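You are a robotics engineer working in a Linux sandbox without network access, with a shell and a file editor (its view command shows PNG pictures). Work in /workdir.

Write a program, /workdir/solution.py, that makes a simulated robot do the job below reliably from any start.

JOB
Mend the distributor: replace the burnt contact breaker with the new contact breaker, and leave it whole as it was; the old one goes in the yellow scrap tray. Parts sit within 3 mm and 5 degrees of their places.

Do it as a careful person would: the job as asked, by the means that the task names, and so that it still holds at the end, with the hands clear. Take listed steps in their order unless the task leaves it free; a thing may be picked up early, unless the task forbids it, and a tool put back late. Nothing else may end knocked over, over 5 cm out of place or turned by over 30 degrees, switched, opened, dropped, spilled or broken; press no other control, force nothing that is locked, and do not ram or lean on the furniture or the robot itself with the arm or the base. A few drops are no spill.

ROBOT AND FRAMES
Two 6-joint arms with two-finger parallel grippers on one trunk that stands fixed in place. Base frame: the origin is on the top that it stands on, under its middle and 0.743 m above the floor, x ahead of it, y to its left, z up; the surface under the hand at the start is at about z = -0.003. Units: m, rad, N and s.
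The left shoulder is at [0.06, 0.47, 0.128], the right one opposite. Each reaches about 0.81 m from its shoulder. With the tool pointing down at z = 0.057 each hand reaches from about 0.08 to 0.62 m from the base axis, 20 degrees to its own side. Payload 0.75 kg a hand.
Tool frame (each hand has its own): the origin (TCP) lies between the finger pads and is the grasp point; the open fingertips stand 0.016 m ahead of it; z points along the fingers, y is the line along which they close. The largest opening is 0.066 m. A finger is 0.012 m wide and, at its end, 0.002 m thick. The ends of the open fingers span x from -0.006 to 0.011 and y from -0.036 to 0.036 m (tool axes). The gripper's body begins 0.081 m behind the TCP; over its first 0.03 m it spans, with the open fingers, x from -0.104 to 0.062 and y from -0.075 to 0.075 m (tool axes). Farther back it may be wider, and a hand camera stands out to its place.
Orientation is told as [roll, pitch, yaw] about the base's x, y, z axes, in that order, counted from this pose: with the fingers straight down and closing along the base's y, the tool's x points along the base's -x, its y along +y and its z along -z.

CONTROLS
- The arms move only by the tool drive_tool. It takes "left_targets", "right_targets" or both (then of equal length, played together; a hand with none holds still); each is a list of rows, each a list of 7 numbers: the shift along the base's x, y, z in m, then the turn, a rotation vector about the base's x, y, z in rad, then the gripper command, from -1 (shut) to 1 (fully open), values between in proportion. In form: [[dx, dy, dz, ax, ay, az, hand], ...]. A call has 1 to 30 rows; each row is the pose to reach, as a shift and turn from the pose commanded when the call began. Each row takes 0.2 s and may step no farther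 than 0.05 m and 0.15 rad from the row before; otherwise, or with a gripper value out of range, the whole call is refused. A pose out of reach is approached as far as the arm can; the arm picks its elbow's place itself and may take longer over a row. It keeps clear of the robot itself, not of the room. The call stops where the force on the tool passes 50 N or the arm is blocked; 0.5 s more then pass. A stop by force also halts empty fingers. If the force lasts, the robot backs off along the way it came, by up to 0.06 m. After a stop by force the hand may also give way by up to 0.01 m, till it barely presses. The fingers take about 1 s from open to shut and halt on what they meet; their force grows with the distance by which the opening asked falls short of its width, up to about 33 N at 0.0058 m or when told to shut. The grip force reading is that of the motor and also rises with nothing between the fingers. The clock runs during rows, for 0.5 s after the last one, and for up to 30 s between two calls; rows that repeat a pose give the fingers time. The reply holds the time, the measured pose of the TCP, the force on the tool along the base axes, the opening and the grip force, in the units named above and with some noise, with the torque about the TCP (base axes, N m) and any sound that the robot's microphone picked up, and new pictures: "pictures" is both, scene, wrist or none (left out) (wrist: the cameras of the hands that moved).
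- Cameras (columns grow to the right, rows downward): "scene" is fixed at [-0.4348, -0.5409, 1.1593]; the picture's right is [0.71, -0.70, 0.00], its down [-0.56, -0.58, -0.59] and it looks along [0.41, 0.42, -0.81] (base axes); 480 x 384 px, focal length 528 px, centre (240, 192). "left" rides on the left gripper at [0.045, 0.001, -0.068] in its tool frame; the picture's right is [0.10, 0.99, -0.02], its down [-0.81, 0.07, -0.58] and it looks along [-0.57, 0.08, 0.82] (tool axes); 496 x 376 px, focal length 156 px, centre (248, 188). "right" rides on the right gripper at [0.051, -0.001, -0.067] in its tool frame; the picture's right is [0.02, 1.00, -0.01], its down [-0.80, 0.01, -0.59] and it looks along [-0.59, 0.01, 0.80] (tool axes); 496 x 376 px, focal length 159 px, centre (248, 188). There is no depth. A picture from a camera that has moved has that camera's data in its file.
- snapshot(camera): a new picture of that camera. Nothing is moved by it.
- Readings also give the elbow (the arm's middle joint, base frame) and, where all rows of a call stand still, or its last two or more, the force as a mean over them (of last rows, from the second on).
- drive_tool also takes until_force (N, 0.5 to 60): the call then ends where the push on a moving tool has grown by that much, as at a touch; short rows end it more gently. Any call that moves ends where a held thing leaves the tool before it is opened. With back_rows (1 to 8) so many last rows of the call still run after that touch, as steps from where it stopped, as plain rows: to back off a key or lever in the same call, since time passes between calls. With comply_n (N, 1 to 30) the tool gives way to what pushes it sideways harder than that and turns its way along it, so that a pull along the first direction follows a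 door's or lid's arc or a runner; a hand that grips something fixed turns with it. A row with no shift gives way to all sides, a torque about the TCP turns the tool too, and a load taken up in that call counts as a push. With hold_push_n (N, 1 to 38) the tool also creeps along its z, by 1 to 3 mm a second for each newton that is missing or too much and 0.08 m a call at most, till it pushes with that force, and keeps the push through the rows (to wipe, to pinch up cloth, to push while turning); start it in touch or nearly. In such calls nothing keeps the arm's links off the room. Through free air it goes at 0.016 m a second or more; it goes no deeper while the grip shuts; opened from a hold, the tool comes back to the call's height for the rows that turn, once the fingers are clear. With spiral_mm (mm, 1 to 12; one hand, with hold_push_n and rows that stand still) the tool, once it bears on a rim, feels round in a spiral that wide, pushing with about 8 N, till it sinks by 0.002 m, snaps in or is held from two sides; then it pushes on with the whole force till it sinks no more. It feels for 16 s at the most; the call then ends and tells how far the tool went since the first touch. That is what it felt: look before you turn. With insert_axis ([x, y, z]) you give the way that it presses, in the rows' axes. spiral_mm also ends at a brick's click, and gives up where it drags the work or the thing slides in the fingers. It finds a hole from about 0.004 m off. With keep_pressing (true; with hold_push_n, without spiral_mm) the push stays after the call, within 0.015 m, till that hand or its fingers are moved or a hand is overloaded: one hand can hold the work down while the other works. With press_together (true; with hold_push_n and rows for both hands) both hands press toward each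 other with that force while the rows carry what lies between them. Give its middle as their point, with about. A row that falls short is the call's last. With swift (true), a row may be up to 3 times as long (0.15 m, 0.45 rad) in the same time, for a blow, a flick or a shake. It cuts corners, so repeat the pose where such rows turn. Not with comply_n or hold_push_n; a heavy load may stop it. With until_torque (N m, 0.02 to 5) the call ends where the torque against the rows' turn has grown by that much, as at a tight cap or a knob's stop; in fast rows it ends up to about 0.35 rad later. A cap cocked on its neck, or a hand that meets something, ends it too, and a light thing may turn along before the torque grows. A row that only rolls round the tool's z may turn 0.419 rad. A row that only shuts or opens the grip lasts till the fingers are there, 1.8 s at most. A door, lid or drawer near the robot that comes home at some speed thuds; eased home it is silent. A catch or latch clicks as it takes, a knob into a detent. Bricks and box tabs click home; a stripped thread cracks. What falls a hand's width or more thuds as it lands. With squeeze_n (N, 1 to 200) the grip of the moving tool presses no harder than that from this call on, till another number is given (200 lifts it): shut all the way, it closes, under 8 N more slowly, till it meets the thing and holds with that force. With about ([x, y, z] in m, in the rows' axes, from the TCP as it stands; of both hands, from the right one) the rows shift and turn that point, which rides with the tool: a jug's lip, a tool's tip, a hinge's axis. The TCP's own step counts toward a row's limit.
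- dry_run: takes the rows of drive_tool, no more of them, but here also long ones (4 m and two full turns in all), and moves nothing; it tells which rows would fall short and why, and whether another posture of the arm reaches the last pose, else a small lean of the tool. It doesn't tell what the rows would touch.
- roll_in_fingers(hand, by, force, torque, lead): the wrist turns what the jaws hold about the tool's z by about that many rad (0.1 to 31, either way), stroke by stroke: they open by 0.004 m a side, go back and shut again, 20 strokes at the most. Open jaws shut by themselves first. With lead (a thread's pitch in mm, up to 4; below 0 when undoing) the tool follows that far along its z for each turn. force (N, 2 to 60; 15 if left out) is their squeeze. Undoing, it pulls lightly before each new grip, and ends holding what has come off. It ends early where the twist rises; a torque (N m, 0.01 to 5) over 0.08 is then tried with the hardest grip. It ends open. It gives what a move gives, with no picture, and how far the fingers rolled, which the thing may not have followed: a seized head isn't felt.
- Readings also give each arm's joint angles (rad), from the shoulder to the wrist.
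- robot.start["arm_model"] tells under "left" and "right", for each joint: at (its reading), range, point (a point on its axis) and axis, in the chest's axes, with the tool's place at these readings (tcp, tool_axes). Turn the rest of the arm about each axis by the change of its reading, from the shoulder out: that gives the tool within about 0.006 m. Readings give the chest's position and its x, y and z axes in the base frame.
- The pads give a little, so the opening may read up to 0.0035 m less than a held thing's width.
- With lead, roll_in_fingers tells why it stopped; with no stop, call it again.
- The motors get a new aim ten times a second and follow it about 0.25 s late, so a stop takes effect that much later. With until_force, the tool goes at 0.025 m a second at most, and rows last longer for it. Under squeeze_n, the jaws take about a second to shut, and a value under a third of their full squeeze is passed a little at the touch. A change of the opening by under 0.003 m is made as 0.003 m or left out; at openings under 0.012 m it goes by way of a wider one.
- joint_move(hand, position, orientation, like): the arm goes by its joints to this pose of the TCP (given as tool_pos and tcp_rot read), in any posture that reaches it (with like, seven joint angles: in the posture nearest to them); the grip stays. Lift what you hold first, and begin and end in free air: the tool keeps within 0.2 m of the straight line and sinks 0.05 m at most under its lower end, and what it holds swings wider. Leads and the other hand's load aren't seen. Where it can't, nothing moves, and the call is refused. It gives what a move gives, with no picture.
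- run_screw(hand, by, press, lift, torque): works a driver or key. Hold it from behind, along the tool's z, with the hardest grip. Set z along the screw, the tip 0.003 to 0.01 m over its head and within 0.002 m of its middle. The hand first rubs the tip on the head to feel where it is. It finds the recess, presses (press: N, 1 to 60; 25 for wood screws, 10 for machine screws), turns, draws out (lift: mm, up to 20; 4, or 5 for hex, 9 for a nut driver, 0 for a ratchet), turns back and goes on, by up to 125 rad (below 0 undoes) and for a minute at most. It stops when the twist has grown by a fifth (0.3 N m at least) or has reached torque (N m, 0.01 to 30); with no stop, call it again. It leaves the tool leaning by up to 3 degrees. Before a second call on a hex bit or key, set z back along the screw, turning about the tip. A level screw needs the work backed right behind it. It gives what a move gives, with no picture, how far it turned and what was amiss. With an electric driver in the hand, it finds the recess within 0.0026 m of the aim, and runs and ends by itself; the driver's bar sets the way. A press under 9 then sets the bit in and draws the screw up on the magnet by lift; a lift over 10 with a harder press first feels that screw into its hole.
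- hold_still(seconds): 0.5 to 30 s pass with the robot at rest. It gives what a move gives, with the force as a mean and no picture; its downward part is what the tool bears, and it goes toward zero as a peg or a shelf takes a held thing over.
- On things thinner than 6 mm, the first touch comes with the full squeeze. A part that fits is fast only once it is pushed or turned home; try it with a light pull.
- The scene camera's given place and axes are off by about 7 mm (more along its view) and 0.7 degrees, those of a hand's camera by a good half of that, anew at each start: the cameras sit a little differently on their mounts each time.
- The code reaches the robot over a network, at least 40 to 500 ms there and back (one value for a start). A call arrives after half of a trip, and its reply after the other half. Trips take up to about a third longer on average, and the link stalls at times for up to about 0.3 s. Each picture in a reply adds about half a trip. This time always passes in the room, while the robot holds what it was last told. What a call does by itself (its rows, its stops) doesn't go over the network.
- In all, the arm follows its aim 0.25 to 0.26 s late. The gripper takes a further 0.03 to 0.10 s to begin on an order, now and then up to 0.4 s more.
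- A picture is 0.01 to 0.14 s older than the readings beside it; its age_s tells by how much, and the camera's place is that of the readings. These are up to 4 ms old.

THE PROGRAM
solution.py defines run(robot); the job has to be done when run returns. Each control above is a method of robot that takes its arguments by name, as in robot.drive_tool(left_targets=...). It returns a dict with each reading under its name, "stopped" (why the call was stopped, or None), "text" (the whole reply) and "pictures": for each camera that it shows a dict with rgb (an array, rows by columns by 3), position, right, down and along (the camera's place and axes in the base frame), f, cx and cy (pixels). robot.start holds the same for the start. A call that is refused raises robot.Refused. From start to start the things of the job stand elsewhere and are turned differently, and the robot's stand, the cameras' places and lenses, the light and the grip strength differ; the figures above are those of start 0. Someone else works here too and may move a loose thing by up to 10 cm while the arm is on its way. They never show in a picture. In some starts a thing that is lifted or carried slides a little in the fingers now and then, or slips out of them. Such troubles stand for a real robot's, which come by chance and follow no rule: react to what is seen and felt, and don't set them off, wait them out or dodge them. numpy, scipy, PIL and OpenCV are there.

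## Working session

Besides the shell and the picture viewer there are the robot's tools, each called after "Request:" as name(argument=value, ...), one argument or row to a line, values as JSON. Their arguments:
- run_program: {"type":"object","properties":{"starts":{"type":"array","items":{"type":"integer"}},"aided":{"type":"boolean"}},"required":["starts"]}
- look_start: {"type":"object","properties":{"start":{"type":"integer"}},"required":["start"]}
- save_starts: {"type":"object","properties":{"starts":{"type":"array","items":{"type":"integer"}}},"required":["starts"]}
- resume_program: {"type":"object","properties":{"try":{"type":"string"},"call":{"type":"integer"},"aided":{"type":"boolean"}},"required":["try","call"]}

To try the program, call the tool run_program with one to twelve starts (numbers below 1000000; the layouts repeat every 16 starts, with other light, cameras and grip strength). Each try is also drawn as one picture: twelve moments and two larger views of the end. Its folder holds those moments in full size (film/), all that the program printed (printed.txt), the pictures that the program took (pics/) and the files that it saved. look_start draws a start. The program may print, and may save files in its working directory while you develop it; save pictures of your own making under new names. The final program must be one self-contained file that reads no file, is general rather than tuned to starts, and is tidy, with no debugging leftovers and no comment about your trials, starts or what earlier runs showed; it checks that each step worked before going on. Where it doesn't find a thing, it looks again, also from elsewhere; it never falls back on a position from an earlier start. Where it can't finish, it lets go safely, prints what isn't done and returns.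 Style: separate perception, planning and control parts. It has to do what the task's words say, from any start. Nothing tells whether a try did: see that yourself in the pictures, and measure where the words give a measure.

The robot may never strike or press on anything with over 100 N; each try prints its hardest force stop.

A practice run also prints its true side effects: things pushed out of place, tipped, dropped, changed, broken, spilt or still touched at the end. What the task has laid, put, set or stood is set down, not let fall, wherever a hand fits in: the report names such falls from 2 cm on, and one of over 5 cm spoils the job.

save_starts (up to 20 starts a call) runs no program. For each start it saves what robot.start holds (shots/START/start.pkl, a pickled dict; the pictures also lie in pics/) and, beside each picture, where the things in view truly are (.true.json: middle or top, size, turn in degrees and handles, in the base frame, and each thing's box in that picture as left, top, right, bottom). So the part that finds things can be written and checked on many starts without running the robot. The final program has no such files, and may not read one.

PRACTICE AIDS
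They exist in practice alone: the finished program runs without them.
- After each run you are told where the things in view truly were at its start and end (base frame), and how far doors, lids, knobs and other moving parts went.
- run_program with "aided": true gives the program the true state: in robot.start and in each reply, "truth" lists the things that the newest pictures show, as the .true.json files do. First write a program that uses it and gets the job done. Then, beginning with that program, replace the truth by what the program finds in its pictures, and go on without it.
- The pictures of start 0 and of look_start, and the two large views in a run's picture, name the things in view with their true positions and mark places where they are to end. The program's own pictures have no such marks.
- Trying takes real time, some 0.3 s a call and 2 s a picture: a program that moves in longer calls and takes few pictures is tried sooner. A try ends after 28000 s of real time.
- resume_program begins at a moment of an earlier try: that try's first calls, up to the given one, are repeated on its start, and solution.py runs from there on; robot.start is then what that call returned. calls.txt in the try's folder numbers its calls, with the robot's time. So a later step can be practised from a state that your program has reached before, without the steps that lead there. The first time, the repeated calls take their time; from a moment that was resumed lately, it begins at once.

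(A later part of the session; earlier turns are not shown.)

```bash
cd /workdir && cat src/15_shapes.py src/20_calib.py
```

```text
# ======================================================================================
# Shapes of the parts and of the fingers, in millimetres
# ======================================================================================

EDGE_SPACING = 1.0
FAR = 45 * MM
SKIN = 0.15  # rays may graze a solid this deeply without being hidden by it


def line_samples(a, b):
    """Points along a straight edge, with its direction."""
    length = np.linalg.norm(b - a)
    samples = np.empty((int(length / EDGE_SPACING), 6))
    samples[:, :3] = a + np.outer((np.arange(len(samples)) + 0.5) / max(len(samples), 1), b - a)
    samples[:, 3:] = (b - a) / max(length, 1e-9)
    return samples


class Round:
    """An upright cylinder or cone, perhaps with a bore, or with a mouth in its underside."""

    def __init__(self, paint, radius, low, high, at=(0, 0), top_radius=None, bore=0, mouth=0, covered=False):
        self.paint, self.low, self.high, self.bore = paint, low, high, bore
        self.at = np.array(at, float)
        self.radii = radius, top_radius or radius
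        self.flare = (self.radii[1] - radius) / (high - low)
        rims = [(self.radii[1], high), (bore, high)] * (not covered) + [(radius, low), (mouth or bore, low)] * (high - low > 1)
        self.samples = np.vstack([self.rim(*rim) for rim in rims])

    def rim(self, radius, height):
        angle = np.linspace(0, 2 * np.pi, int(2 * np.pi * radius / EDGE_SPACING), endpoint=False)
        c, s = np.cos(angle), np.sin(angle)
        return np.c_[self.at + radius * np.c_[c, s], np.full(len(c), height), -s, c, 0 * c]

    def edges(self, eye):
        found = [self.samples]
        towards = eye[:2] - self.at
        cosine = (self.radii[0] + self.flare * (eye[2] - self.low)) / max(np.hypot(*towards), 1e-6)
        for side in (-1, 1) if abs(cosine) < 1 else ():
            angle = np.arctan2(towards[1], towards[0]) + side * np.arccos(cosine)
            out = np.array([np.cos(angle), np.sin(angle)])
            found.append(line_samples(np.append(self.at + self.radii[0] * out, self.low),
                                      np.append(self.at + self.radii[1] * out, self.high)))
        return np.vstack(found)

    def _crossings(self, eye, rays, radius):
        start = eye[:2] - self.at
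        a, b = np.sum(rays[:, :2] ** 2, 1) + 1e-12, rays[:, :2] @ start
        half = np.sqrt(np.maximum(b * b - a * (start @ start - radius ** 2), 0))
        return (-b - half) / a, (half - b) / a

    def entry(self, eye, rays):
        """Multiple of each ray at which it enters the solid; infinite where it misses."""
        near, far = self._crossings(eye, rays, min(self.radii) - SKIN)
        ends = (np.array([[self.low + SKIN], [self.high - SKIN]]) - eye[2]) / (rays[:, 2] + 1e-12)
        enter, leave = np.maximum(near, ends.min(0)), np.minimum(far, ends.max(0))
        if self.bore:
            near, far = self._crossings(eye, rays, self.bore + SKIN)
            enter = np.where((near < enter) & (enter < far), far, enter)
        return np.where((enter < leave) & (leave > 0), enter, np.inf)

    def distance(self, points):
        radius = np.hypot(*(points[:, :2] - self.at).T)
        out = (radius - np.interp(points[:, 2], (self.low, self.high), self.radii)) / np.hypot(1, self.flare)
        out = np.maximum(out, self.bore - radius) if self.bore else out
        over = np.maximum(points[:, 2] - self.high, self.low - points[:, 2])
        return np.where((out > 0) & (over > 0), np.hypot(out, over), np.maximum(out, over))


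class Loft:
    """A convex solid between two outlines with matching corners."""

    def __init__(self, paint, first, second):
        self.paint = paint
        first, second = np.array(first, float), np.array(second, float)
        self.planes = np.unique(ConvexHull(np.vstack([first, second])).equations.round(6), axis=0)
        pairs = [*zip(first, np.roll(first, 1, 0)), *zip(second, np.roll(second, 1, 0)), *zip(first, second)]
        self.samples = np.vstack([line_samples(a, b) for a, b in pairs])

    def edges(self, eye):
        return self.samples

    def entry(self, eye, rays):
        slope = rays @ self.planes[:, :3].T + 1e-12
        reach = -(self.planes[:, :3] @ eye + self.planes[:, 3] + SKIN) / slope
        enter = np.where(slope < 0, reach, -np.inf).max(1)
        leave = np.where(slope > 0, reach, np.inf).min(1)
        return np.where((enter < leave) & (leave > 0), enter, np.inf)

    def distance(self, points):
        return (self.planes[:, :3] @ points.T + self.planes[:, 3:]).max(0)


def block(paint, x, y, z):
    corners = [(x[0], y[0]), (x[1], y[0]), (x[1], y[1]), (x[0], y[1])]
    return Loft(paint, *([(*corner, level) for corner in corners] for level in z))


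class Thing:
    """Solids at a pose, with a size factor."""

    def __init__(self, solids, frame, scale=1.0):
        self.solids, self.frame, self.scale = solids, frame, scale

    @property
    def position(self):
        return self.frame[:3, 3]

    def at(self, frame):
        return Thing(self.solids, frame, self.scale)

    def to_world(self, points):
        return apply(self.frame, np.asarray(points, float) * self.scale * MM)

    def to_local(self, points):
        return apply(inverse(self.frame), points) / (self.scale * MM)

    def entries(self, eye, points):
        """For each solid, the share of the way from the eye to each point at which it is met."""
        eye = self.to_local(eye)
        rays = self.to_local(points) - eye
        return np.array([solid.entry(eye, rays) for solid in self.solids])

    def gap(self, points):
        """Distance to the nearest of the points, or FAR if it is more than that."""
        local = self.to_local(points)
        local = local[np.all((local > self.bounds[0] - FAR / MM) & (local < self.bounds[1] + FAR / MM), 1)]
        if len(local) == 0:
            return FAR
        return min(FAR, *(solid.distance(local).min() * self.scale * MM for solid in self.solids))

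    def outline(self):
        """Points along all edges, some millimetres apart."""
        return self.to_world(np.vstack([solid.samples[::3, :3] for solid in self.solids]))

    def bounds(self):
        """Lowest and highest coordinates, in the thing's own axes and units."""
        local = self.to_local(self.outline)
        return np.array([local.min(0), local.max(0)])

    def ball(self):
        """Centre and radius of a sphere round the thing."""
        centre = self.to_world(self.bounds.mean(0))
        return centre, np.linalg.norm(self.outline - centre, axis=1).max()

    @property
    def centre(self):
        return self.ball[0]

    def offset_from(self, other):
        """How far any of its points lies from that of the same thing at another pose."""
        return np.linalg.norm(self.outline - other.outline, axis=1).max()

    def turned(self, turn, about=None):
        """The thing turned by a rotation vector about a point, by default its centre."""
        about = self.centre if about is None else about
        return self.at(pose(about, rotation(turn)) @ shifted(self.frame, -about))

    def visible_edges(self, view, others=()):
        """Points on the edges that this view shows, and the edges' directions."""
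        samples = np.vstack([solid.edges(self.to_local(view.eye)) for solid in self.solids])
        points, directions = self.to_world(samples[:, :3]), samples[:, 3:] @ self.frame[:3, :3].T
        shown = view.sees(points, (self, *others))
        return points[shown], directions[shown]

    def visible_surface(self, view, others=(), across=30):
        """Points spread evenly over what this view shows of the thing, and their paints."""
        centre, radius = self.ball
        along = unit(centre - view.eye)
        right = unit(np.cross(view.camera[:3, 1], along))
        steps = np.linspace(-1.1, 1.1, across) * radius
        aims = (centre + steps[:, None, None] * right + steps[:, None] * np.cross(along, right)).reshape(-1, 3)
        entries = self.entries(view.eye, aims)
        hit = np.isfinite(entries.min(0))
        points = view.eye + (aims[hit] - view.eye) * entries.min(0)[hit, None]
        paints = np.array([PAINTS.index(solid.paint) for solid in self.solids])[entries.argmin(0)[hit]]
        shown = view.sees(points, others)
        return points[shown], paints[shown]


def breaker(lever, frame, eye):
    """Two tubes and the web between them, with the spring on one side and the heel on the other."""
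    return [Round(lever, 5.4, 0, 16.1, (-8, 0), bore=3.1), Round(frame, 4.4, 0, 15.6, (7.6, 0), bore=2, covered=True),
            Round(eye, 4.4, 15.6, 16.1, (7.6, 0), bore=2), block(frame, (-3.5, 4.5), (-4.2, 3.8), (0, 15.3)),
            block(lever, (-6, 6.6), (-5.8, -4.6), (3, 12.8)), block(lever, (-3, 0.4), (3, 5.8), (4.3, 11.5))]


PAINTS = ["red", "yellow", "black", "light", "steel"]
TOWERS = [((0, 0), 77.4)] + [((13.7 * a, 13.7 * b), 70.0) for a in (-1, 1) for b in (-1, 1)]
CAP = ([Round("red", 35.8, 0, 31.5, mouth=33.3), Round("red", 27.1, 31.5, 54.8)]
       + [Round("red", 5.9, 54.8, top - 0.8, at) for at, top in TOWERS]
       + [Round("yellow", 3.7, top - 0.8, top, at) for at, top in TOWERS])
ROTOR = [Round("black", 10.8, 0, 18.7), block("black", (8, 19.3), (-3.8, 3.8), (10.4, 18.7)),
         block("yellow", (-2.3, 22.1), (-2.7, 2.7), (18.7, 19.6))]
SHIELD = [Round("light", 27.5, 0, 21.3, bore=8.7, mouth=25.3)]
BREAKER = breaker("red", "steel", "light")
BURNT = breaker("black", "black", "black")
BODY = [Round("light", 35.8, -6.2, -0.2), Round("light", 32.5, -0.2, 2.8), Round("light", 31.4, 6.6, 7, bore=28.6),
        Round("yellow", 28.6, 3.0, 3.4), Round("light", 7.3, 3.4, 28.2), Round("light", 5.5, 28.2, 39.1),
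        Round("light", 5.5, 39.1, 40.5, top_radius=4.5)]
BODY_HEIGHT = 87.4  # from the bench up to the cap's seat
STAND = [Round("light", 34, -20, -6.2), block("red", (-23, 23), (-23, 23), (-82, -20)),
         block("red", (-53, 53), (-42, 42), (-BODY_HEIGHT, -80))]
VACUUM_CAN = [Round("light", 6, 30, 48), Round("light", 6, 47, 53, top_radius=20.5), Round("light", 20.5, 53, 58),
              Round("light", 20.5, 58, 69, top_radius=4), Round("light", 2.5, 69, 81)]
TRAY_HEIGHT, TRAY_FLOOR, TRAY_WALL = 25, 4, 5


def stand_under(cap):
    """Foot and vacuum can of the distributor on which this cap sits."""
    can = cap.frame @ pose(-23 * cap.scale * MM * UP, rot_y(-np.pi / 2))
    return [Thing(STAND, cap.frame, cap.scale), Thing(VACUUM_CAN, can, cap.scale)]


def tray(length, width):
    x, y, z = np.array([-length, length]) / 2, np.array([-width, width]) / 2, (0, TRAY_HEIGHT)
    return ([block("yellow", x, y, (-1, 0))]
            + [block("yellow", (end, end - np.sign(end) * TRAY_WALL), y, z) for end in x]
            + [block("yellow", x, (end, end - np.sign(end) * TRAY_WALL), z) for end in y])


MAST_FOOT = [Round("light", 50, 0, 45)]


def robot_mounts(base):
    """The mast between the arms, and the arms' feet."""
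    return [Thing([Round("black", 55, -12, 0), *MAST_FOOT, Round("black", 44, 45, 57), Round("black", 34, 57, 94)], base),
            Thing([Round("light", 19, low, low + 25) for low in range(0, 300, 25)], base @ pose(0.09 * UP, rot_y(-18 * DEG))),
            *(Thing([block("black", (-45, 165), (-120, 120), (-20, 80))], base @ pose([0, y, 0])) for y in (-0.47, 0.47))]


FULL_OPENING = 0.066
FINGER_SEEN = [[(8.3, 15, 1.0), (-1.4, 15, 1.0), (-11.5, -56, 14), (25.3, -43, 11.5)],  # x, z, thickness
               [(25.3, -43, 11.5), (-11.5, -56, 14), (-11, -75, 30), (27, -75, 30), (34, -54, 24), (33, -49, 18)]]
FINGER_HULL = [[(9, 15.5, 2), (-3, 15.5, 2), (-24, -52, 25), (31, -52, 25)],
               [(31, -52, 25), (-24, -52, 25), (-24, -77, 25), (31, -77, 25)]]


def finger(outline, side, opening):
    inner = opening / MM / 2
    return Loft("black", [(x, side * inner, z) for x, z, _ in outline],
                [(x, side * (inner + thickness), z) for x, z, thickness in outline])


@functools.lru_cache
def fingers(opening):
    """The fingers as they look, in the tool's axes."""
    return Thing([finger(outline, side, opening) for outline in FINGER_SEEN for side in (-1, 1)], pose())


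@functools.lru_cache
def jaws(opening):
    """The room that the fingers take, in the tool's axes."""
    return Thing([finger(outline, side, opening) for outline in FINGER_HULL for side in (-1, 1)], pose())


PALM = [block("black", (-21, 21), (-75, 75), (-97, -77)), block("black", (-28, 28), (-28, 28), (-130, -97)),
        block("black", (-111, -28), (-24, 24), (-133, -97)), block("black", (36, 62), (-12, 12), (-90, -66)),
        Round("black", 40, -235, -130)]
FOREARM = [Round("black", 30, low, low + 30) for low in range(0, 300, 60)]
PAD_POINT = np.array([3.4, 0, 9]) * MM  # where the pads hold a thing, in the tool's axes
FINGERTIP = 15.5 * MM


@functools.lru_cache
def guarded_hand(opening):
    """The padded hand that the robot keeps off its own body, in the tool's axes."""
    outline = [(12, 10, 8), (-7, 10, 8), (-30, -52, 34), (33, -52, 34)]
    rail = block("black", (-23, 23), (-84, 84), (-100, -73))
    return Thing([finger(outline, -1, opening), finger(outline, 1, opening), rail, *PALM[1:]], pose())


# ======================================================================================
# Perception: pictures and self-calibration
# ======================================================================================

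class Camera:
    """A hand's camera at certain joint readings; what the hand holds is given in the tool's axes."""

    def __init__(self, kin, read_joints, opening, load=None):
        self.kin, self.read_joints, self.opening, self.load = kin, read_joints, opening, load
        self.focal, self.centre, self.size = kin.lens
        self.locate()

    def locate(self):
        """Take the camera's and the tool's pose from the present calibration."""
        self.camera = self.kin.camera(self.read_joints)
        self.tool = self.kin.tool(self.read_joints + self.kin.offsets)
        self.eye = self.camera[:3, 3]
        self.hand = [thing.at(self.tool @ thing.frame) for thing in (fingers(self.opening), self.load) if thing]

    def project(self, points):
        local = (np.asarray(points) - self.eye) @ self.camera[:3, :3]
        return local[..., :2] / np.maximum(local[..., 2:], 1e-3) * self.focal + self.centre

    def contains(self, points, border=4):
        pixels = self.project(points)
        ahead = (np.asarray(points) - self.eye) @ self.camera[:3, 2] > 0.01
        return ahead & np.all((pixels > border) & (pixels < self.size - 1 - border), -1)

    def sees(self, points, things):
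        """Which points lie in the picture and behind none of the things."""
        shown = self.contains(points)
        for thing in things:
            centre, radius = thing.ball
            rays = points - self.eye
            share = np.clip(rays @ (centre - self.eye) / np.sum(rays ** 2, 1), 0, 1)
            near = shown & (np.linalg.norm(self.eye + share[:, None] * rays - centre, axis=1) < radius)
            if near.any():
                shown[near] = thing.entries(self.eye, points[near]).min(0) > 1
        return shown


class View(Camera):
    """A picture of a hand's camera."""

    def __init__(self, kin, picture, opening, load=None):
        super().__init__(kin, kin.joints(read_camera(picture) @ inverse(kin.nominal_mount)), opening, load)
        self.rgb = np.ascontiguousarray(picture["rgb"], dtype=np.uint8)

    def mask(self, things):
        """Pixels in which these things show."""
        mask = np.zeros(self.rgb.shape[:2], np.uint8)
        for thing in things:
            for solid in thing.solids:
                points = thing.to_world(solid.samples[:, :3])
                points = points[(points - self.eye) @ self.camera[:3, 2] > 0.005]
                if len(points):
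                    cv2.fillConvexPoly(mask, cv2.convexHull(np.int32(self.project(points).round())), 1)
        return mask > 0

    def sample(self, image, points, shifts):
        """Values of an image of this view where the points show, a row for each shift of them."""
        local, moved = np.float32((points - self.eye) @ self.camera[:3, :3]), np.float32(shifts @ self.camera[:3, :3])
        x, y, z = local.T[:, None] + moved.T[..., None]
        zoom, (column, row) = np.float32(self.focal) / np.maximum(z, 1e-3), np.float32(self.centre)
        return cv2.remap(image, x * zoom + column, y * zoom + row, cv2.INTER_LINEAR, borderMode=cv2.BORDER_REPLICATE)

    def colours(self, pixels):
        """Interpolated colours at an array of rows by columns of pixel positions."""
        pixels = pixels.astype(np.float32)
        return cv2.remap(self.smooth, pixels[..., 0], pixels[..., 1], cv2.INTER_CUBIC,
                         borderMode=cv2.BORDER_REPLICATE)

    def smooth(self):
        return cv2.GaussianBlur(self.rgb.astype(np.float32), (0, 0), 0.6)

    def hand_mask(self):
        return self.mask(self.hand)

    def edge_field(self):
        """Products xx, xy and yy of the unit normals of the picture's clear edges."""
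        dx, dy = (cv2.Sobel(self.smooth, -1, *order, scale=1 / 8) for order in ((1, 0), (0, 1)))
        field = np.stack([(dx * dx).sum(2), (dx * dy).sum(2), (dy * dy).sum(2)], -1)
        power = field[..., 0] + field[..., 2]
        return cv2.GaussianBlur(field / (ndimage.maximum_filter(power, 5) + FAINT_EDGE ** 2)[..., None], (0, 0), 0.5)


class Calibrator:
    """Bundle adjustment of encoder offsets and camera mounts on natural features."""

    PRIOR = np.r_[np.array([0.7, 0.7, 0.7, 2.5, 2.5, 2.5]) * DEG, [4 * MM] * 3, [0.4 * DEG] * 3]
    JITTER = np.r_[[0.15 * MM] * 3, [0.02 * DEG] * 3]
    PIXEL_NOISE = 0.3

    def __init__(self, kinematics):
        self.kinematics = list(kinematics)
        self.sift = cv2.SIFT_create(nfeatures=900, contrastThreshold=0.012, enable_precise_upscale=True)
        self.views, self.features, self.links = [], [], []
        self.cloud = np.zeros((0, 3))

    def add(self, view):
        """Match a new picture against all earlier ones."""
        grey = cv2.cvtColor(view.rgb, cv2.COLOR_RGB2GRAY)
        keys, descriptors = self.sift.detectAndCompute(grey, np.uint8(~ndimage.binary_dilation(view.hand_mask, iterations=12)))
        if len(keys) < 20:
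            return
        spots = (np.array([key.pt for key in keys]) - view.centre) / view.focal
        descriptors = np.sqrt(descriptors / descriptors.sum(1, keepdims=True))
        for index, (old_spots, old_descriptors) in enumerate(self.features):
            new, old = self._match(descriptors, old_descriptors)
            if len(new) < 18:
                continue
            _, good = cv2.findEssentialMat(spots[new], old_spots[old], np.eye(3),
                                           cv2.RANSAC, 0.99, 0.8 / view.focal, 200)
            if good is not None and good.sum() >= 16:
                good = good.ravel() > 0
                self.links += [((len(self.views), a), (index, b)) for a, b in zip(new[good], old[good])]
        self.views.append(view)
        self.features.append((spots, descriptors))

    @staticmethod
    def _match(first, second):
        likeness = first @ second.T
        rows, best = np.arange(len(first)), likeness.argmax(1)
        runner_up, winner = np.partition(likeness, -2, axis=1)[:, -2:].T
        clear = (likeness.argmax(0)[best] == rows) & (1 - winner < 0.6 * (1 - runner_up))
        return rows[clear], best[clear]

    def _tracks(self):
        """View index, point index and image position of every observation."""
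        parent = {}

        def root(node):
            while parent.setdefault(node, node) != node:
                parent[node] = parent[parent[node]]
                node = parent[node]
            return node

        for a, b in self.links:
            parent[root(a)] = root(b)
        groups = {}
        for node in list(parent):
            groups.setdefault(root(node), []).append(node)
        tracks = [g for g in groups.values() if len(g) >= 3 and len({v for v, _ in g}) == len(g)]
        if len(tracks) < 40:
            raise StepFailed("too few features to calibrate the arms")
        rows = np.array([(v, n, *self.features[v][0][k]) for n, g in enumerate(tracks) for v, k in g])
        return rows[:, 0].astype(int), rows[:, 1].astype(int), rows[:, 2:]

    @staticmethod
    def _triangulate(cameras, point, spots):
        rays = unit(np.einsum("nij,nj->ni", cameras[:, :3, :3], np.c_[spots, np.ones(len(spots))]))
        eyes = cameras[:, :3, 3]
        across = np.eye(3) - rays[:, :, None] * rays[:, None]
        a, b = np.zeros((point.max() + 1, 3, 3)), np.zeros((point.max() + 1, 3))
        np.add.at(a, point, across + 1e-4 * np.eye(3))
        np.add.at(b, point, np.einsum("nij,nj->ni", across, eyes) + 1e-4 * (eyes + rays))
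        return np.linalg.solve(a, b[..., None])[..., 0]

    def _reduced_system(self, cameras, cloud, view, point, spots, softness):
        """Normal equations for the camera poses, with the points eliminated."""
        focal = np.array([v.focal for v in self.views])[view]
        axes, sight = cameras[view, :3, :3], cloud[point] - cameras[view, :3, 3]
        local = np.einsum("nji,nj->ni", axes, sight)
        depth = np.maximum(local[:, 2:], 0.01)
        residual = (local[:, :2] / depth - spots) * focal[:, None]
        miss = np.linalg.norm(residual, axis=1)
        weight = (local[:, 2] > 0.02) / np.hypot(1, miss / softness) / self.PIXEL_NOISE
        lens = np.concatenate([np.eye(2) / depth[:, None], (-local[:, :2] / depth ** 2)[..., None]], 2)
        by_point = lens @ axes.transpose(0, 2, 1) * (focal * weight)[:, None, None]
        by_camera = np.concatenate([-by_point, by_point @ cross_matrices(sight)], 2)
        residual = residual * weight[:, None]
        n_views, n_points = len(cameras), len(cloud)
        cc, pp = np.zeros((n_views, 6, 6)), np.tile(10 * np.eye(3), (n_points, 1, 1))
        c_pull, p_pull = np.zeros((n_views, 6)), np.zeros((n_points, 3))
        np.add.at(cc, view, by_camera.transpose(0, 2, 1) @ by_camera)
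        np.add.at(pp, point, by_point.transpose(0, 2, 1) @ by_point)
        np.add.at(c_pull, view, np.einsum("nij,ni->nj", by_camera, residual))
        np.add.at(p_pull, point, np.einsum("nij,ni->nj", by_point, residual))
        cp = np.zeros((n_views, 6, n_points, 3))
        cp[view, :, point, :] = by_camera.transpose(0, 2, 1) @ by_point
        cp, pp_inverse = cp.reshape(-1, n_points, 3), np.linalg.inv(pp)
        gain = np.einsum("anj,njk->ank", cp, pp_inverse).reshape(6 * n_views, -1)
        cp = cp.reshape(6 * n_views, -1)

        def point_step(camera_step):
            return -np.einsum("nij,nj->ni", pp_inverse, p_pull + (camera_step @ cp).reshape(-1, 3))

        spread = np.sqrt(np.trace(pp_inverse, axis1=1, axis2=2))
        return block_diag(*cc) - gain @ cp.T, c_pull.ravel() - gain @ p_pull.ravel(), point_step, miss, spread

    def _sensitivity(self):
        """Change of every camera pose with the arms' errors and with its own reading noise."""
        by_errors = np.zeros((len(self.views), 6, len(self.kinematics), 12))
        for n, view in enumerate(self.views):
            for k, nudge in enumerate(1e-5 * np.eye(12)):
                nudged = view.kin.camera(view.read_joints, view.kin.errors + nudge)
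                by_errors[n, :, self.kinematics.index(view.kin), k] = difference(nudged, view.camera) / 1e-5
        return np.hstack([by_errors.reshape(6 * len(self.views), -1), np.eye(6 * len(self.views))])

    def solve(self):
        """Update the arms' calibration and the cloud of well-measured points."""
        view, point, spots = self._tracks()
        jitter = np.zeros((len(self.views), 6))
        stiffness = np.r_[np.tile(self.PRIOR, len(self.kinematics)), np.tile(self.JITTER, len(self.views))] ** -2
        for round_, softness in enumerate([12, 10, 8, 6, 4, 3, 2, 1.5, 1, 1, 0.7, 0.5, 0.5, 0.5, 0.5, 0.5]):
            cameras = np.array([displaced(v.camera, j) for v, j in zip(self.views, jitter)])
            if round_ in (0, 2, 4, 6, 9):
                cloud = self._triangulate(cameras[view], point, spots)
                chain = self._sensitivity()
            hessian, pull, point_step, miss, spread = self._reduced_system(
                cameras, cloud, view, point, spots, softness)
            state = np.r_[np.ravel([kin.errors for kin in self.kinematics]), jitter.ravel()]
            step = -np.linalg.solve(chain.T @ hessian @ chain + np.diag(stiffness),
                                    chain.T @ pull + stiffness * state)
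            cloud = cloud + point_step(chain @ step)
            for n, kin in enumerate(self.kinematics):
                kin.errors = kin.errors + step[12 * n:12 * n + 12]
            jitter += step[12 * len(self.kinematics):].reshape(-1, 6)
            for v in self.views:
                v.locate()
        if np.median(miss) > 0.8:
            raise StepFailed("the calibration of the arms does not fit the pictures")
        share = np.bincount(point, miss < 1.0) / np.bincount(point)
        self.cloud = cloud[(spread < 4 * MM) & (share > 0.75)]
```

```bash
cd /workdir && cat src/30_fit.py
```

```text
# ======================================================================================
# Perception: fitting shapes to pictures
# ======================================================================================

FAINT_EDGE = 5.0  # colour change a pixel at which an edge counts half


def edge_normals(view, points, directions):
    """Pixels of edge points, the edges' normals there, and how long a piece each stands for."""
    pixels = view.project(points)
    along = view.project(points + MM * directions) - pixels
    return pixels, unit(along)[:, ::-1] * [1, -1], np.minimum(np.linalg.norm(along, axis=1) / 1.5, 1)


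def edge_profiles(view, pixels, normals, offsets):
    """Contrast across each edge, at these offsets along its normal."""
    spots = pixels[:, None] + np.r_[offsets[0] - 0.5, offsets, offsets[-1] + 0.5][:, None] * normals[:, None]
    along = (normals[:, ::-1] * [0.7, -0.7])[:, None]
    colours = (view.colours(spots - along) + view.colours(spots + along)) / 2
    return np.linalg.norm(colours[:, 2:] - colours[:, :-2], axis=2)


def nearest_edges(view, pixels, normals, reach):
    """Distance to the likeliest edge along each normal, and how far it can be trusted."""
    offsets = np.arange(-np.ceil(2 * reach + 2), np.ceil(2 * reach + 2) + 0.1, 0.5)
    contrast = edge_profiles(view, pixels, normals, offsets)
    before, here, after = contrast[:, :-2], contrast[:, 1:-1], contrast[:, 2:]
    place = offsets[1:-1] + 0.25 * (after - before) / np.maximum(2 * here - before - after, 1e-6)
    trust = ((here >= before) & (here > after)) * here ** 2 / (here ** 2 + FAINT_EDGE ** 2)
    trust = trust * (0.5 + 0.5 * here / (here + 5 * FAINT_EDGE)) / (1 + (place / reach) ** 2) ** 2
    trust *= (here / (ndimage.maximum_filter1d(here, 13, axis=1) + 1e-6)) ** 2  # halos of sharpened edges
    best = np.arange(len(pixels)), trust.argmax(1)
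    return np.clip(place[best], offsets[0], offsets[-1]), trust[best]


def edge_sensitivity(view, points, normals):
    """Pixels by which each point moves along its normal for a metre along each base axis."""
    local = (points - view.eye) @ view.camera[:3, :3]
    in_camera = np.c_[normals, -np.sum(normals * local[:, :2], 1) / local[:, 2]]
    return in_camera * view.focal / local[:, 2:] @ view.camera[:3, :3].T


def fit_edges(thing, views, spread, others=(), reaches=(2, 1.5, 1, 1, 1), axes=np.eye(3)):
    """Move a thing until its edges lie on those of the pictures.

    `spread` tells how far it may be off: shift and turn along `axes`, and relative size.
    Returns the thing and the share of its edges that were found.
    """
    prior, axes = thing, block_diag(axes, axes, 1)
    stiffness = axes @ np.diag(np.maximum(spread, 1e-7) ** -2.0) @ axes.T
    found = 0.0
    for reach in reaches:
        hessian = stiffness.copy()
        pull = stiffness @ np.r_[difference(prior.frame, thing.frame), np.log(prior.scale / thing.scale)]
        found, expected = 0.0, 1e-6
        for view in views:
            points, directions = thing.visible_edges(view, [*others, *view.hand])
            if len(points) == 0:
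                continue
            pixels, normals, lengths = edge_normals(view, points, directions)
            offsets, trust = nearest_edges(view, pixels, normals, reach)
            by_shift, lever = edge_sensitivity(view, points, normals), points - thing.position
            rows = np.c_[by_shift, np.cross(lever, by_shift), np.sum(lever * by_shift, 1)]
            weighted = rows.T * trust * lengths / reach ** 2
            hessian, pull = hessian + weighted @ rows, pull + weighted @ offsets
            found, expected = found + trust @ lengths, expected + lengths.sum()
        step = np.linalg.solve(hessian, pull)
        thing = Thing(thing.solids, displaced(thing.frame, step), thing.scale * np.exp(step[6]))
        found /= expected
    return thing, found


def leeway(side, height, lean, turn, size=0.0):
    """Spread for `fit_edges`, from millimetres and degrees."""
    return np.array([side * MM, side * MM, height * MM, lean * DEG, lean * DEG, turn * DEG, size])


def paint_scores(colours, backdrop):
    """How well colours suit each of the paints, from -1 to 1, against a backdrop's colour."""
    logs, backdrop = np.log(np.maximum(colours, 0) + 8), np.log(backdrop + 8)
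    red, yellow = logs[..., 0] - logs[..., 1], logs[..., 1] - logs[..., 2]
    lighter = logs.mean(-1) - backdrop.mean()
    is_red = (red - 0.33) / 0.15
    is_yellow = (yellow - 0.3 - 3 * np.maximum(red - 0.3, 0)) / 0.15
    plain = 1 - np.maximum(is_red, is_yellow)
    return np.tanh(np.stack([np.minimum(is_red, 2 - is_yellow), is_yellow, np.minimum((-lighter - 0.4) / 0.3, plain),
                             np.minimum((lighter - 0.2) / 0.2, plain), np.minimum(0.3, plain)], -1))


def look_up(image, pixels):
    pixels = pixels.astype(np.float32)
    return cv2.remap(image, pixels[..., 0], pixels[..., 1], cv2.INTER_LINEAR, borderMode=cv2.BORDER_REPLICATE)


class Matcher:
    """Rates poses of a thing near one place by the paints and edges that the views show."""

    EDGE_WEIGHT = 4.0

    def __init__(self, near, views, others=(), paint_weight=1.0):
        self.views, self.others, self.paint_weight = views, list(others), paint_weight
        self.paints = [self._paint_map(view, *near.ball) for view in views]

    @staticmethod
    def _paint_map(view, centre, radius):
        rows, columns = np.indices(view.hand_mask.shape)
        column, row = view.project(centre)
        away = np.hypot(rows - row, columns - column) / view.focal * np.linalg.norm(centre - view.eye) / radius
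        around = (away > 0.8) & (away < 2.2) & ~view.hand_mask
        scores = paint_scores(view.smooth, np.median(view.smooth[around if around.any() else ~around], 0))
        scores[view.hand_mask, PAINTS.index("black")] = 0.5
        return scores.astype(np.float32)

    def tally(self, thing, shifts, with_edges=True):
        """For each shift of the thing, the agreement of its paints and their area, and that of its edges and their length."""
        paint, edge = np.zeros((2, len(shifts)))
        area = length = 1e-6
        for view, paint_map in zip(self.views, self.paints):
            points, paints = thing.visible_surface(view, [*self.others, *view.hand])
            if len(points) == 0:
                continue
            scores = view.sample(paint_map, points, shifts)[:, np.arange(len(points)), paints]
            weights = np.bincount(paints)[paints] ** -0.5  # a small patch of another paint tells much
            paint, area = paint + scores @ weights, area + weights.sum()
            points, directions = thing.visible_edges(view, [*self.others, *view.hand]) if with_edges else ((), ())
            if len(points):
                _, normals, lengths = edge_normals(view, points, directions)
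                weights = lengths[:, None] * normals[:, [0, 0, 1]] * normals[:, [0, 1, 1]] * [1, 2, 1]
                field = view.sample(view.edge_field, points, shifts)
                edge, length = edge + field.reshape(len(shifts), -1) @ np.float32(weights.ravel()), length + lengths.sum()
        return paint, area, edge, length

    def rate(self, thing, shifts, with_edges=True):
        paint, area, edge, length = self.tally(thing, shifts, with_edges)
        return self.paint_weight * paint / area + self.EDGE_WEIGHT * edge / length

    def score(self, thing):
        return self.rate(thing, np.zeros((1, 3)))[0]

    def best(self, things, shifts, count=1, with_edges=True):
        """The likeliest of these poses, each under its best shift."""
        ranked = []
        for thing in things:
            scores = self.rate(thing, shifts, with_edges)
            ranked.append((scores.max(), thing.at(shifted(thing.frame, shifts[scores.argmax()]))))
        return [thing for _, thing in sorted(ranked, key=lambda entry: -entry[0])[:count]]


class TumbleMatcher(Matcher):
    """Rates poses by how much they explain, so that very different ones can be compared."""

    def __init__(self, near, views, others=(), paint_weight=1.0):
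        super().__init__(near, views, others, paint_weight)
        _, self.area, _, self.length = self.tally(near, np.zeros((1, 3)))

    def rate(self, thing, shifts, with_edges=True):
        paint, area, edge, length = self.tally(thing, shifts, with_edges)
        return self.paint_weight * (paint - 0.2 * area) / self.area + self.EDGE_WEIGHT * (edge - 0.15 * length) / self.length


def lattice(step, *spans):
    """Shifts on a grid that reaches by the `spans` vectors to either side."""
    counts = [int(np.ceil(np.linalg.norm(span) / step)) for span in spans]
    return np.array(list(itertools.product(*(np.linspace(-1, 1, 2 * n + 1) for n in counts)))) @ np.array(spans)


def level_lattice(step, span):
    return lattice(step, [span, 0, 0], [0, span, 0])


def angles(step, span):
    """Angles to either side of zero, or all round if `span` is a half turn."""
    count = int(np.ceil(span / step - 1e-6))
    return np.linspace(-span, span, 2 * count + 1)[int(span >= np.pi):]
```

```bash
cd /workdir && cat src/40_find.py src/45_bench.py
```

```text
# ======================================================================================
# Perception: finding things
# ======================================================================================

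class TopView:
    """The paints of the working area on one level, from sight lines that pass the known things."""

    CELL = 2 * MM

    def __init__(self, views, height, things=()):
        x, y = np.meshgrid(np.arange(-0.08, 0.36, self.CELL), np.arange(-0.45, 0.45, self.CELL), indexing="ij")
        self.points = np.stack([x, y, np.full_like(x, height)], -1)
        total, count = np.zeros((*x.shape, len(PAINTS))), np.zeros(x.shape)
        for view in views:
            pixels, sight = view.project(self.points), self.points - view.eye
            shown = (-sight[..., 2] > 0.4 * np.linalg.norm(sight, axis=-1)) & view.contains(self.points)
            shown &= look_up(np.uint8(ndimage.binary_dilation(view.mask([*things, *view.hand]), iterations=2)), pixels) == 0
            if shown.any():
                colours = view.colours(pixels)[shown]
                total[shown] += paint_scores(colours, np.median(colours, 0))
                count += shown
        self.scores = (total - 0.5) / (count[..., None] + 0.5)

    def spots(self, paint, radius, count):
        """Middles of the patches that look most like this paint."""
        score = ndimage.gaussian_filter(self.scores[..., PAINTS.index(paint)], radius / 2 / self.CELL)
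        peaks = (score == ndimage.maximum_filter(score, int(4 * radius / self.CELL))) & (score > -0.7)
        return self.points[peaks][np.argsort(-score[peaks])][:count]

    def largest_patch(self, paint):
        labels, _ = ndimage.label(ndimage.binary_opening(self.scores[..., PAINTS.index(paint)] > 0.4, iterations=2))
        sizes = np.bincount(labels.ravel())[1:]
        return self.points[labels == 1 + sizes.argmax()] if len(sizes) else np.zeros((0, 3))


def turns_of(thing, span, step=15 * DEG, about=None):
    """The thing turned about the vertical, by up to `span` either way."""
    return [thing.turned(UP * angle, thing.position if about is None else about) for angle in angles(step, span)]


def settle(guesses, views, others, shift, rise):
    """Fit a resting thing that is near one of the guesses; also gives its score."""
    matcher = Matcher(guesses[0], views, others)
    fits = []
    for rough in matcher.best(guesses, level_lattice(2 * MM, shift), 3, with_edges=False):
        turn = 10 * DEG if len(guesses) > 1 else 0
        near, = matcher.best(turns_of(rough, turn, 5 * DEG), level_lattice(0.8 * MM, min(shift, 4 * MM)))
        fits.append(fit_edges(near, views, leeway(2, rise / MM, 0, 0.4 * turn / DEG), others)[0])
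    scores = [matcher.score(fit) for fit in fits]
    return fits[np.argmax(scores)], max(scores)


def attitudes(period, step):
    """Orientations all round, for a thing that looks the same after a turn of `period` about its axis."""
    return [rot_z(azimuth) @ rot_y(tip) @ rot_z(spin - azimuth) for tip in np.linspace(0, np.pi, 1 + round(np.pi / step))
            for azimuth in np.linspace(0, 2 * np.pi, max(1, round(2 * np.pi * np.sin(tip) / step)), endpoint=False)
            for spin in np.linspace(0, period, max(1, round(period / step)), endpoint=False)]


def fit_tumbled(guess, period, views, others, shift):
    """Fit a thing that lies any way up, with its centre near that of the guess; also gives its score."""
    matcher, (centre, radius) = TumbleMatcher(guess, views, others), guess.ball

    def all_round(middle, step):
        return [guess.at(pose(middle, axes) @ pose(-apply(inverse(guess.frame), centre))) for axes in attitudes(period, step)]

    def refined(thing):
        near, = matcher.best([thing], lattice(radius / 20, *radius / 7 * np.eye(3)))
        return fit_edges(near, views, leeway(3, 3, 10, 10), others, (2.5, 2, 1.5, 1, 1))[0]

    blobs = matcher.best(all_round(centre, 90 * DEG), lattice(radius / 6, *np.diag([shift, shift, radius])), 3)
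    middle = np.median([blob.centre for blob in blobs], 0)
    starts = matcher.best(all_round(middle, 22.5 * DEG), lattice(radius / 10, *radius / 5.1 * np.eye(3)), 16)
    best = max(map(refined, starts), key=matcher.score)
    for _ in range(4):
        turns = [angle * DEG * axis for axis in best.frame[:3, :3].T for angle in (-12, 12, 180)]
        best, last = max([best, *(refined(best.turned(turn)) for turn in turns)], key=matcher.score), best
        if matcher.score(best) < matcher.score(last) + 0.01:
            break
    return best, Matcher(best, views, others).score(best)


def fit_in_hand(thing, view, others, is_round):
    """Fit a held thing, which may have slid and turned between the pads; also gives its score."""
    axes, pads = view.tool[:3, :3], apply(view.tool, PAD_POINT)
    shifts = lattice(0.8 * MM, 8 * MM * axes[:, 0], 8 * MM * axes[:, 2])
    turns = [5 * DEG * (swing * axes[:, 1] + spin * thing.frame[:3, 2])
             for swing in (0, -1, 1) for spin in ((0,) if is_round else (0, -1, 1, -2, 2))]
    matcher = Matcher(thing, [view], others, paint_weight=0.25)

    def fitted(start, swing):
        spread = np.r_[np.array([0.7, 0.4, 0.5]) * MM, np.array([swing, swing, 0 if is_round else 2]) * DEG, 0]
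        return fit_edges(start, [view], spread, others, axes=axes)[0]

    def merit(fit):
        return matcher.score(fit) - 0.02 * fit.offset_from(thing) / MM

    best = fitted(thing, 0.3)
    for _ in range(6):
        starts = matcher.best([best.turned(turn, pads) for turn in turns], shifts, 3)
        rival = max((fitted(start, 1.0) for start in starts), key=merit)
        if merit(rival) < merit(best) + 0.05:
            break
        best = rival
    return best, matcher.score(best)


def clearness(camera, thing, others):
    """How large and how completely a camera sees a thing."""
    shown, _ = thing.visible_surface(camera, [*others, *camera.hand], 14)
    return len(shown) ** 2 / np.sum((thing.centre - camera.eye) ** 2)


def clearest_views(views, thing, others, count):
    worth = np.array([clearness(view, thing, others) for view in views])
    return [views[index] for index in np.argsort(-worth)[:count] if worth[index] > 0]


def find_seated_cap(views):
    """The cap on the distributor, with its x axis pointing away from the vacuum can."""
    for spot in TopView(views, 1.5 * BODY_HEIGHT * MM).spots("red", 0.03, 3):
        guesses = [Thing(CAP, pose([*spot[:2], BODY_HEIGHT * scale * MM], rot_z(turn * DEG)), scale)
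                   for scale in np.arange(0.96, 1.21, 0.04) for turn in range(0, 90, 15)]
        middling = guesses[len(guesses) // 2]
        matcher = Matcher(middling, clearest_views(views, middling, (), 6), paint_weight=0.5)
        fits = []
        for rough in matcher.best(guesses, lattice(3 * MM, *15 * MM * np.eye(3)), 3):
            near, = matcher.best(turns_of(rough, 8 * DEG, 4 * DEG), lattice(MM, *2 * MM * np.eye(3)))
            fits.append(fit_edges(near, views, leeway(4, 4, 0, 5, 0.03), reaches=(3, 2, 2, 1.5, 1, 1, 1))[0])
        cap = max(fits, key=matcher.score)
        if matcher.score(cap) > 1.2:
            return max((cap.turned(UP * quarter * np.pi / 2, cap.position) for quarter in range(4)),
                       key=lambda turned: stand_score(turned, views))
    raise StepFailed("the distributor is not in sight")


def stand_score(cap, views):
    """How well the views show the distributor's foot and vacuum can where this cap has them."""
    score = 0
    for thing, other in itertools.permutations(stand_under(cap)):
        score += Matcher(thing, clearest_views(views, thing, [cap, other], 5), [cap, other]).score(thing)
    return score


def find_mast(views, others):
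    """Where the robot's own mast stands as the calibrated arms see it."""
    foot = Thing(MAST_FOOT, pose())
    near = clearest_views(views, foot, others, 10)
    foot, = Matcher(foot, near, others).best([foot], lattice(1.5 * MM, *np.diag([12, 12, 4]) * MM))
    return fit_edges(foot, near, leeway(3, 2, 0, 0), others)[0].frame


def find_leaflet(cloud, floor):
    """A wedge behind the board on which most of the cloud's points lie."""
    points = cloud[(cloud[:, 2] > floor + 0.02) & (cloud[:, 2] < 0.4) & (np.hypot(cloud[:, 0] - 0.2, cloud[:, 1]) < 0.45)]
    if len(points) < 30:
        raise StepFailed("the leaflet's stand is not in sight")
    a, b, c = points[np.random.default_rng(0).integers(len(points), size=(3, 300))]
    normals = unit(np.cross(b - a, c - a) + 1e-9)
    level = np.abs(normals @ points.T - np.sum(normals * a, 1)[:, None]) < 4 * MM
    board = points[level[level.sum(1).argmax()]]
    normal = np.linalg.svd(board - board.mean(0), full_matrices=False)[2][2]
    normal *= np.sign(normal[0])
    frame = pose([*board.mean(0)[:2], floor], rot_z(np.arctan2(normal[1], normal[0])))
    local = apply(inverse(frame), board) / MM
    top, slope = local[:, 2].max() + 20, -normal[2] / np.hypot(*normal[:2])
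    foot, ridge = slope * (np.array([0, top]) - local[:, 2].mean())
    profile = [(foot, 0), (ridge, top), (ridge + 60, top), (ridge + 60, 0)]
    ends = local[:, 1].min() - 35, local[:, 1].max() + 35
    return Thing([Loft("light", *([(x, end, z) for x, z in profile] for end in ends))], frame)


def find_tray(views, floor, things):
    """The yellow tray, or None."""
    patch = TopView(views, floor + TRAY_HEIGHT * MM, things).largest_patch("yellow")
    if len(patch) * TopView.CELL ** 2 < 0.06 ** 2:
        return None
    middle, sides, angle = cv2.minAreaRect(np.float32(patch[:, :2] / MM))
    rough = Thing(tray(*sides), pose([*np.multiply(middle, MM), floor], rot_z(angle * DEG)))
    return fit_edges(rough, clearest_views(views, rough, things, 6), leeway(3, 0, 0, 3, 0.03), things, (3, 2, 1.5, 1))[0]


# ======================================================================================
# Perception: what is where
# ======================================================================================

Hold = collections.namedtuple("Hold", "point width yaws skew fits_seat")  # millimetres and degrees


class Stage(enum.IntEnum):
    """How a part is put down.  From each of these, one grip takes it on to the one before."""

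    GOAL, STANDING, LYING, OVERTURNED = range(4)


@dataclasses.dataclass(eq=False)
class Part:
    """A loose thing: what is known of its kind, in millimetres, and where it is."""

    name: str
    solids: list
    period: float            # turn after which it looks the same; 0 if it is round
    holds: list = ()
    flanks: list = ()        # directions of its own that may point down when it lies
    home: tuple = (0, 0, 0)  # its seat, from that of the cap
    gate: float = 0          # height over the seat at which it has to be lined up
    lift: float = 0          # height over the seat at which it is free
    depot: tuple = ()        # where it is best parked: metres ahead and to the side
    clicks: bool = False
    scrap: bool = False
    squeeze: float = 200     # newtons
    seated: bool = True
    seat: np.ndarray = None
    thing: Thing = None      # None while it is held or lost
    last_seen: Thing = None

    def rests(self, stage):
        sides = {Stage.STANDING: [-UP], Stage.LYING: self.flanks, Stage.OVERTURNED: [UP]}[stage]
        return [resting_on(side) for side in sides]

    def lose(self):
        self.last_seen, self.thing = self.thing, None


def parts_list():
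    all_round = range(0, 360, 15)
    cap = Part("cap", CAP, np.pi / 2, gate=10, lift=52, depot=(0.21, 0.29), clicks=True,
               holds=[Hold((0, 0, 41), 54.2, all_round, 0, True), Hold((0, 0, 54), 54.2, all_round, 0, False)],
               flanks=[level(angle * DEG) + 0.37 * UP for angle in all_round])
    rotor = Part("rotor arm", ROTOR, 2 * np.pi, home=(0, 0, 28.1), gate=15, lift=15, depot=(0.18, 0.17), clicks=True,
                 holds=[Hold((0, 0, 9), 21.6, (0, 15, 30, 150, 165, 180, 195, 210, 330, 345), 0, True),
                        Hold((5, 0, 14), 31.5, (90, 270), 20, False)],
                 flanks=[level(70 * DEG), level(-70 * DEG)])
    shield = Part("dust shield", SHIELD, 0, home=(0, 0, 3.4), gate=8, lift=41, depot=(0.06, 0.27), squeeze=15,
                  holds=[Hold((0, 0, 14), 55, all_round, 0, True)],
                  flanks=[level(angle * DEG) for angle in all_round])
    new = Part("new breaker", BREAKER, 2 * np.pi, home=(0.7, -14.2, 3.4), gate=12, lift=12, depot=(0.10, 0.16),
               holds=[Hold((-0.7, 0, 10), 25.4, (90, 270), 10, True), Hold((-8, 0, 10), 11.4, (0, 180), 10, False),
                      Hold((0, 0, 10), 11.6, (0, 180), 10, False), Hold((10.5, -0.7, 10), 10.2, (0, 180), 10, False)],
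               flanks=[level(90 * DEG), level(-90 * DEG)], seated=False)
    burnt = dataclasses.replace(new, name="burnt breaker", solids=BURNT, scrap=True, seated=True)
    return [cap, rotor, shield, burnt, new, Part("scrap tray", [], np.pi, seated=False)]


class Bench:
    """What is known of the things on the bench."""

    RECOGNISED = 1.0  # least score of a fit that is believed

    def __init__(self, views, cloud):
        self.survey = views
        self.parts = self.cap, self.rotor, self.shield, self.burnt, self.breaker, self.tray = parts_list()
        self.untouched = [part for part in self.parts if part.seated]
        self.unexplored = []  # room in which a lost part may be
        self.set_distributor(find_seated_cap(views))
        self.leaflet = find_leaflet(cloud, self.floor)
        self.mounts = robot_mounts(find_mast(views, [self.cap.thing, *self.stand]))
        self.spot(self.tray, views)
        self.spot(self.breaker, views)

    def set_distributor(self, cap):
        """Place the distributor and all that it holds under its cap."""
        self.scale = cap.scale
        self.floor = cap.position[2] - BODY_HEIGHT * cap.scale * MM
        self.body, self.stand = Thing(BODY, cap.frame, cap.scale), stand_under(cap)
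        for part in self.parts:
            part.seat = pose(cap.to_world(part.home), cap.frame[:3, :3])
            if part.seated:
                part.thing = self.shape(part, part.seat)

    def shape(self, part, frame):
        return Thing(part.solids, frame, self.scale)

    def things(self, but=None, with_bowl=True):
        """All things except one part; without the bowl, also except the distributor's top and what sits there."""
        parts = [part.thing for part in self.parts if part is not but and (with_bowl or not part.seated)]
        things = [*self.mounts, *self.stand, self.leaflet, self.body if with_bowl else None, *parts]
        return [thing for thing in things if thing]

    def spot(self, part, views):
        """Search the whole bench for a part."""
        others = self.things(part)
        if part is self.tray:
            part.thing = find_tray(views, self.floor, [thing for thing in others if thing is not self.burnt.thing])
            return part.thing is not None
        shape = self.shape(part, pose())
        top_view = TopView(views, self.floor + 1.5 * shape.centre[2], others)
        fits = [(None, self.RECOGNISED)]
        for spot in top_view.spots(part.solids[0].paint, part.solids[0].radii[0] * MM, 4):
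            guess = shape.at(pose([*spot[:2], self.floor]))
            near = clearest_views(views, guess, others, 5)
            if near:
                fits.append(settle(turns_of(guess, part.period / 2), near, others, 14 * MM, 2 * MM))
        part.thing, _ = max(fits, key=lambda fit: fit[1])
        part.seated = False
        return part.thing is not None

    def measure(self, part, views):
        """Fit a part to close views of where it is believed to be; it is lost if it is not there."""
        if part is self.cap and part in self.untouched:
            self.set_distributor(fit_edges(part.thing, views + self.survey, leeway(3, 3, 0.3, 3, 0.02))[0])
        if part.seated:
            guesses, shift, rise = turns_of(part.thing, part.period / 2, about=self.body.position), 2 * MM, MM
        else:
            guesses, shift, rise = turns_of(part.thing, part.period / 2), 12 * MM, 2 * MM
        thing, score = settle(guesses, views, self.things(part), shift, rise)
        part.thing = thing if score > self.RECOGNISED else None
        if part.thing and part in self.untouched:
            self._note_seat(part)
        return part.thing is not None

    def _note_seat(self, part):
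        """Remember how a part sat before it was first touched."""
        self.untouched.remove(part)
        if part is self.burnt:  # its pins stand square to the body, which is measured better
            squares = turns_of(self.shape(part, part.seat), np.pi, np.pi / 2, self.body.position)
            square = min(squares, key=part.thing.offset_from)
            part.thing = square if square.offset_from(part.thing) < 4 * MM else part.thing
            self.breaker.seat = part.thing.frame
        part.seat = part.thing.frame

    def has_moved(self, part, view):
        """Whether this view shows that a part is not where it was."""
        others = self.things(part)
        if len(part.thing.visible_surface(view, [*others, *view.hand])[0]) < 0.5 * len(part.thing.visible_surface(view)[0]) + 1:
            return False
        thing, score = settle(turns_of(part.thing, min(part.period, 15 * DEG)), [view], others, 6 * MM, 0)
        return score < self.RECOGNISED or thing.offset_from(part.thing) > (10 if part is self.tray else 3.5) * MM

    def is_in_tray(self, part):
        place, (low, high) = self.tray.thing.to_local(part.thing.centre), self.tray.thing.bounds
        return bool(np.all((low + TRAY_WALL < place) & (place < high - TRAY_WALL)))
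```

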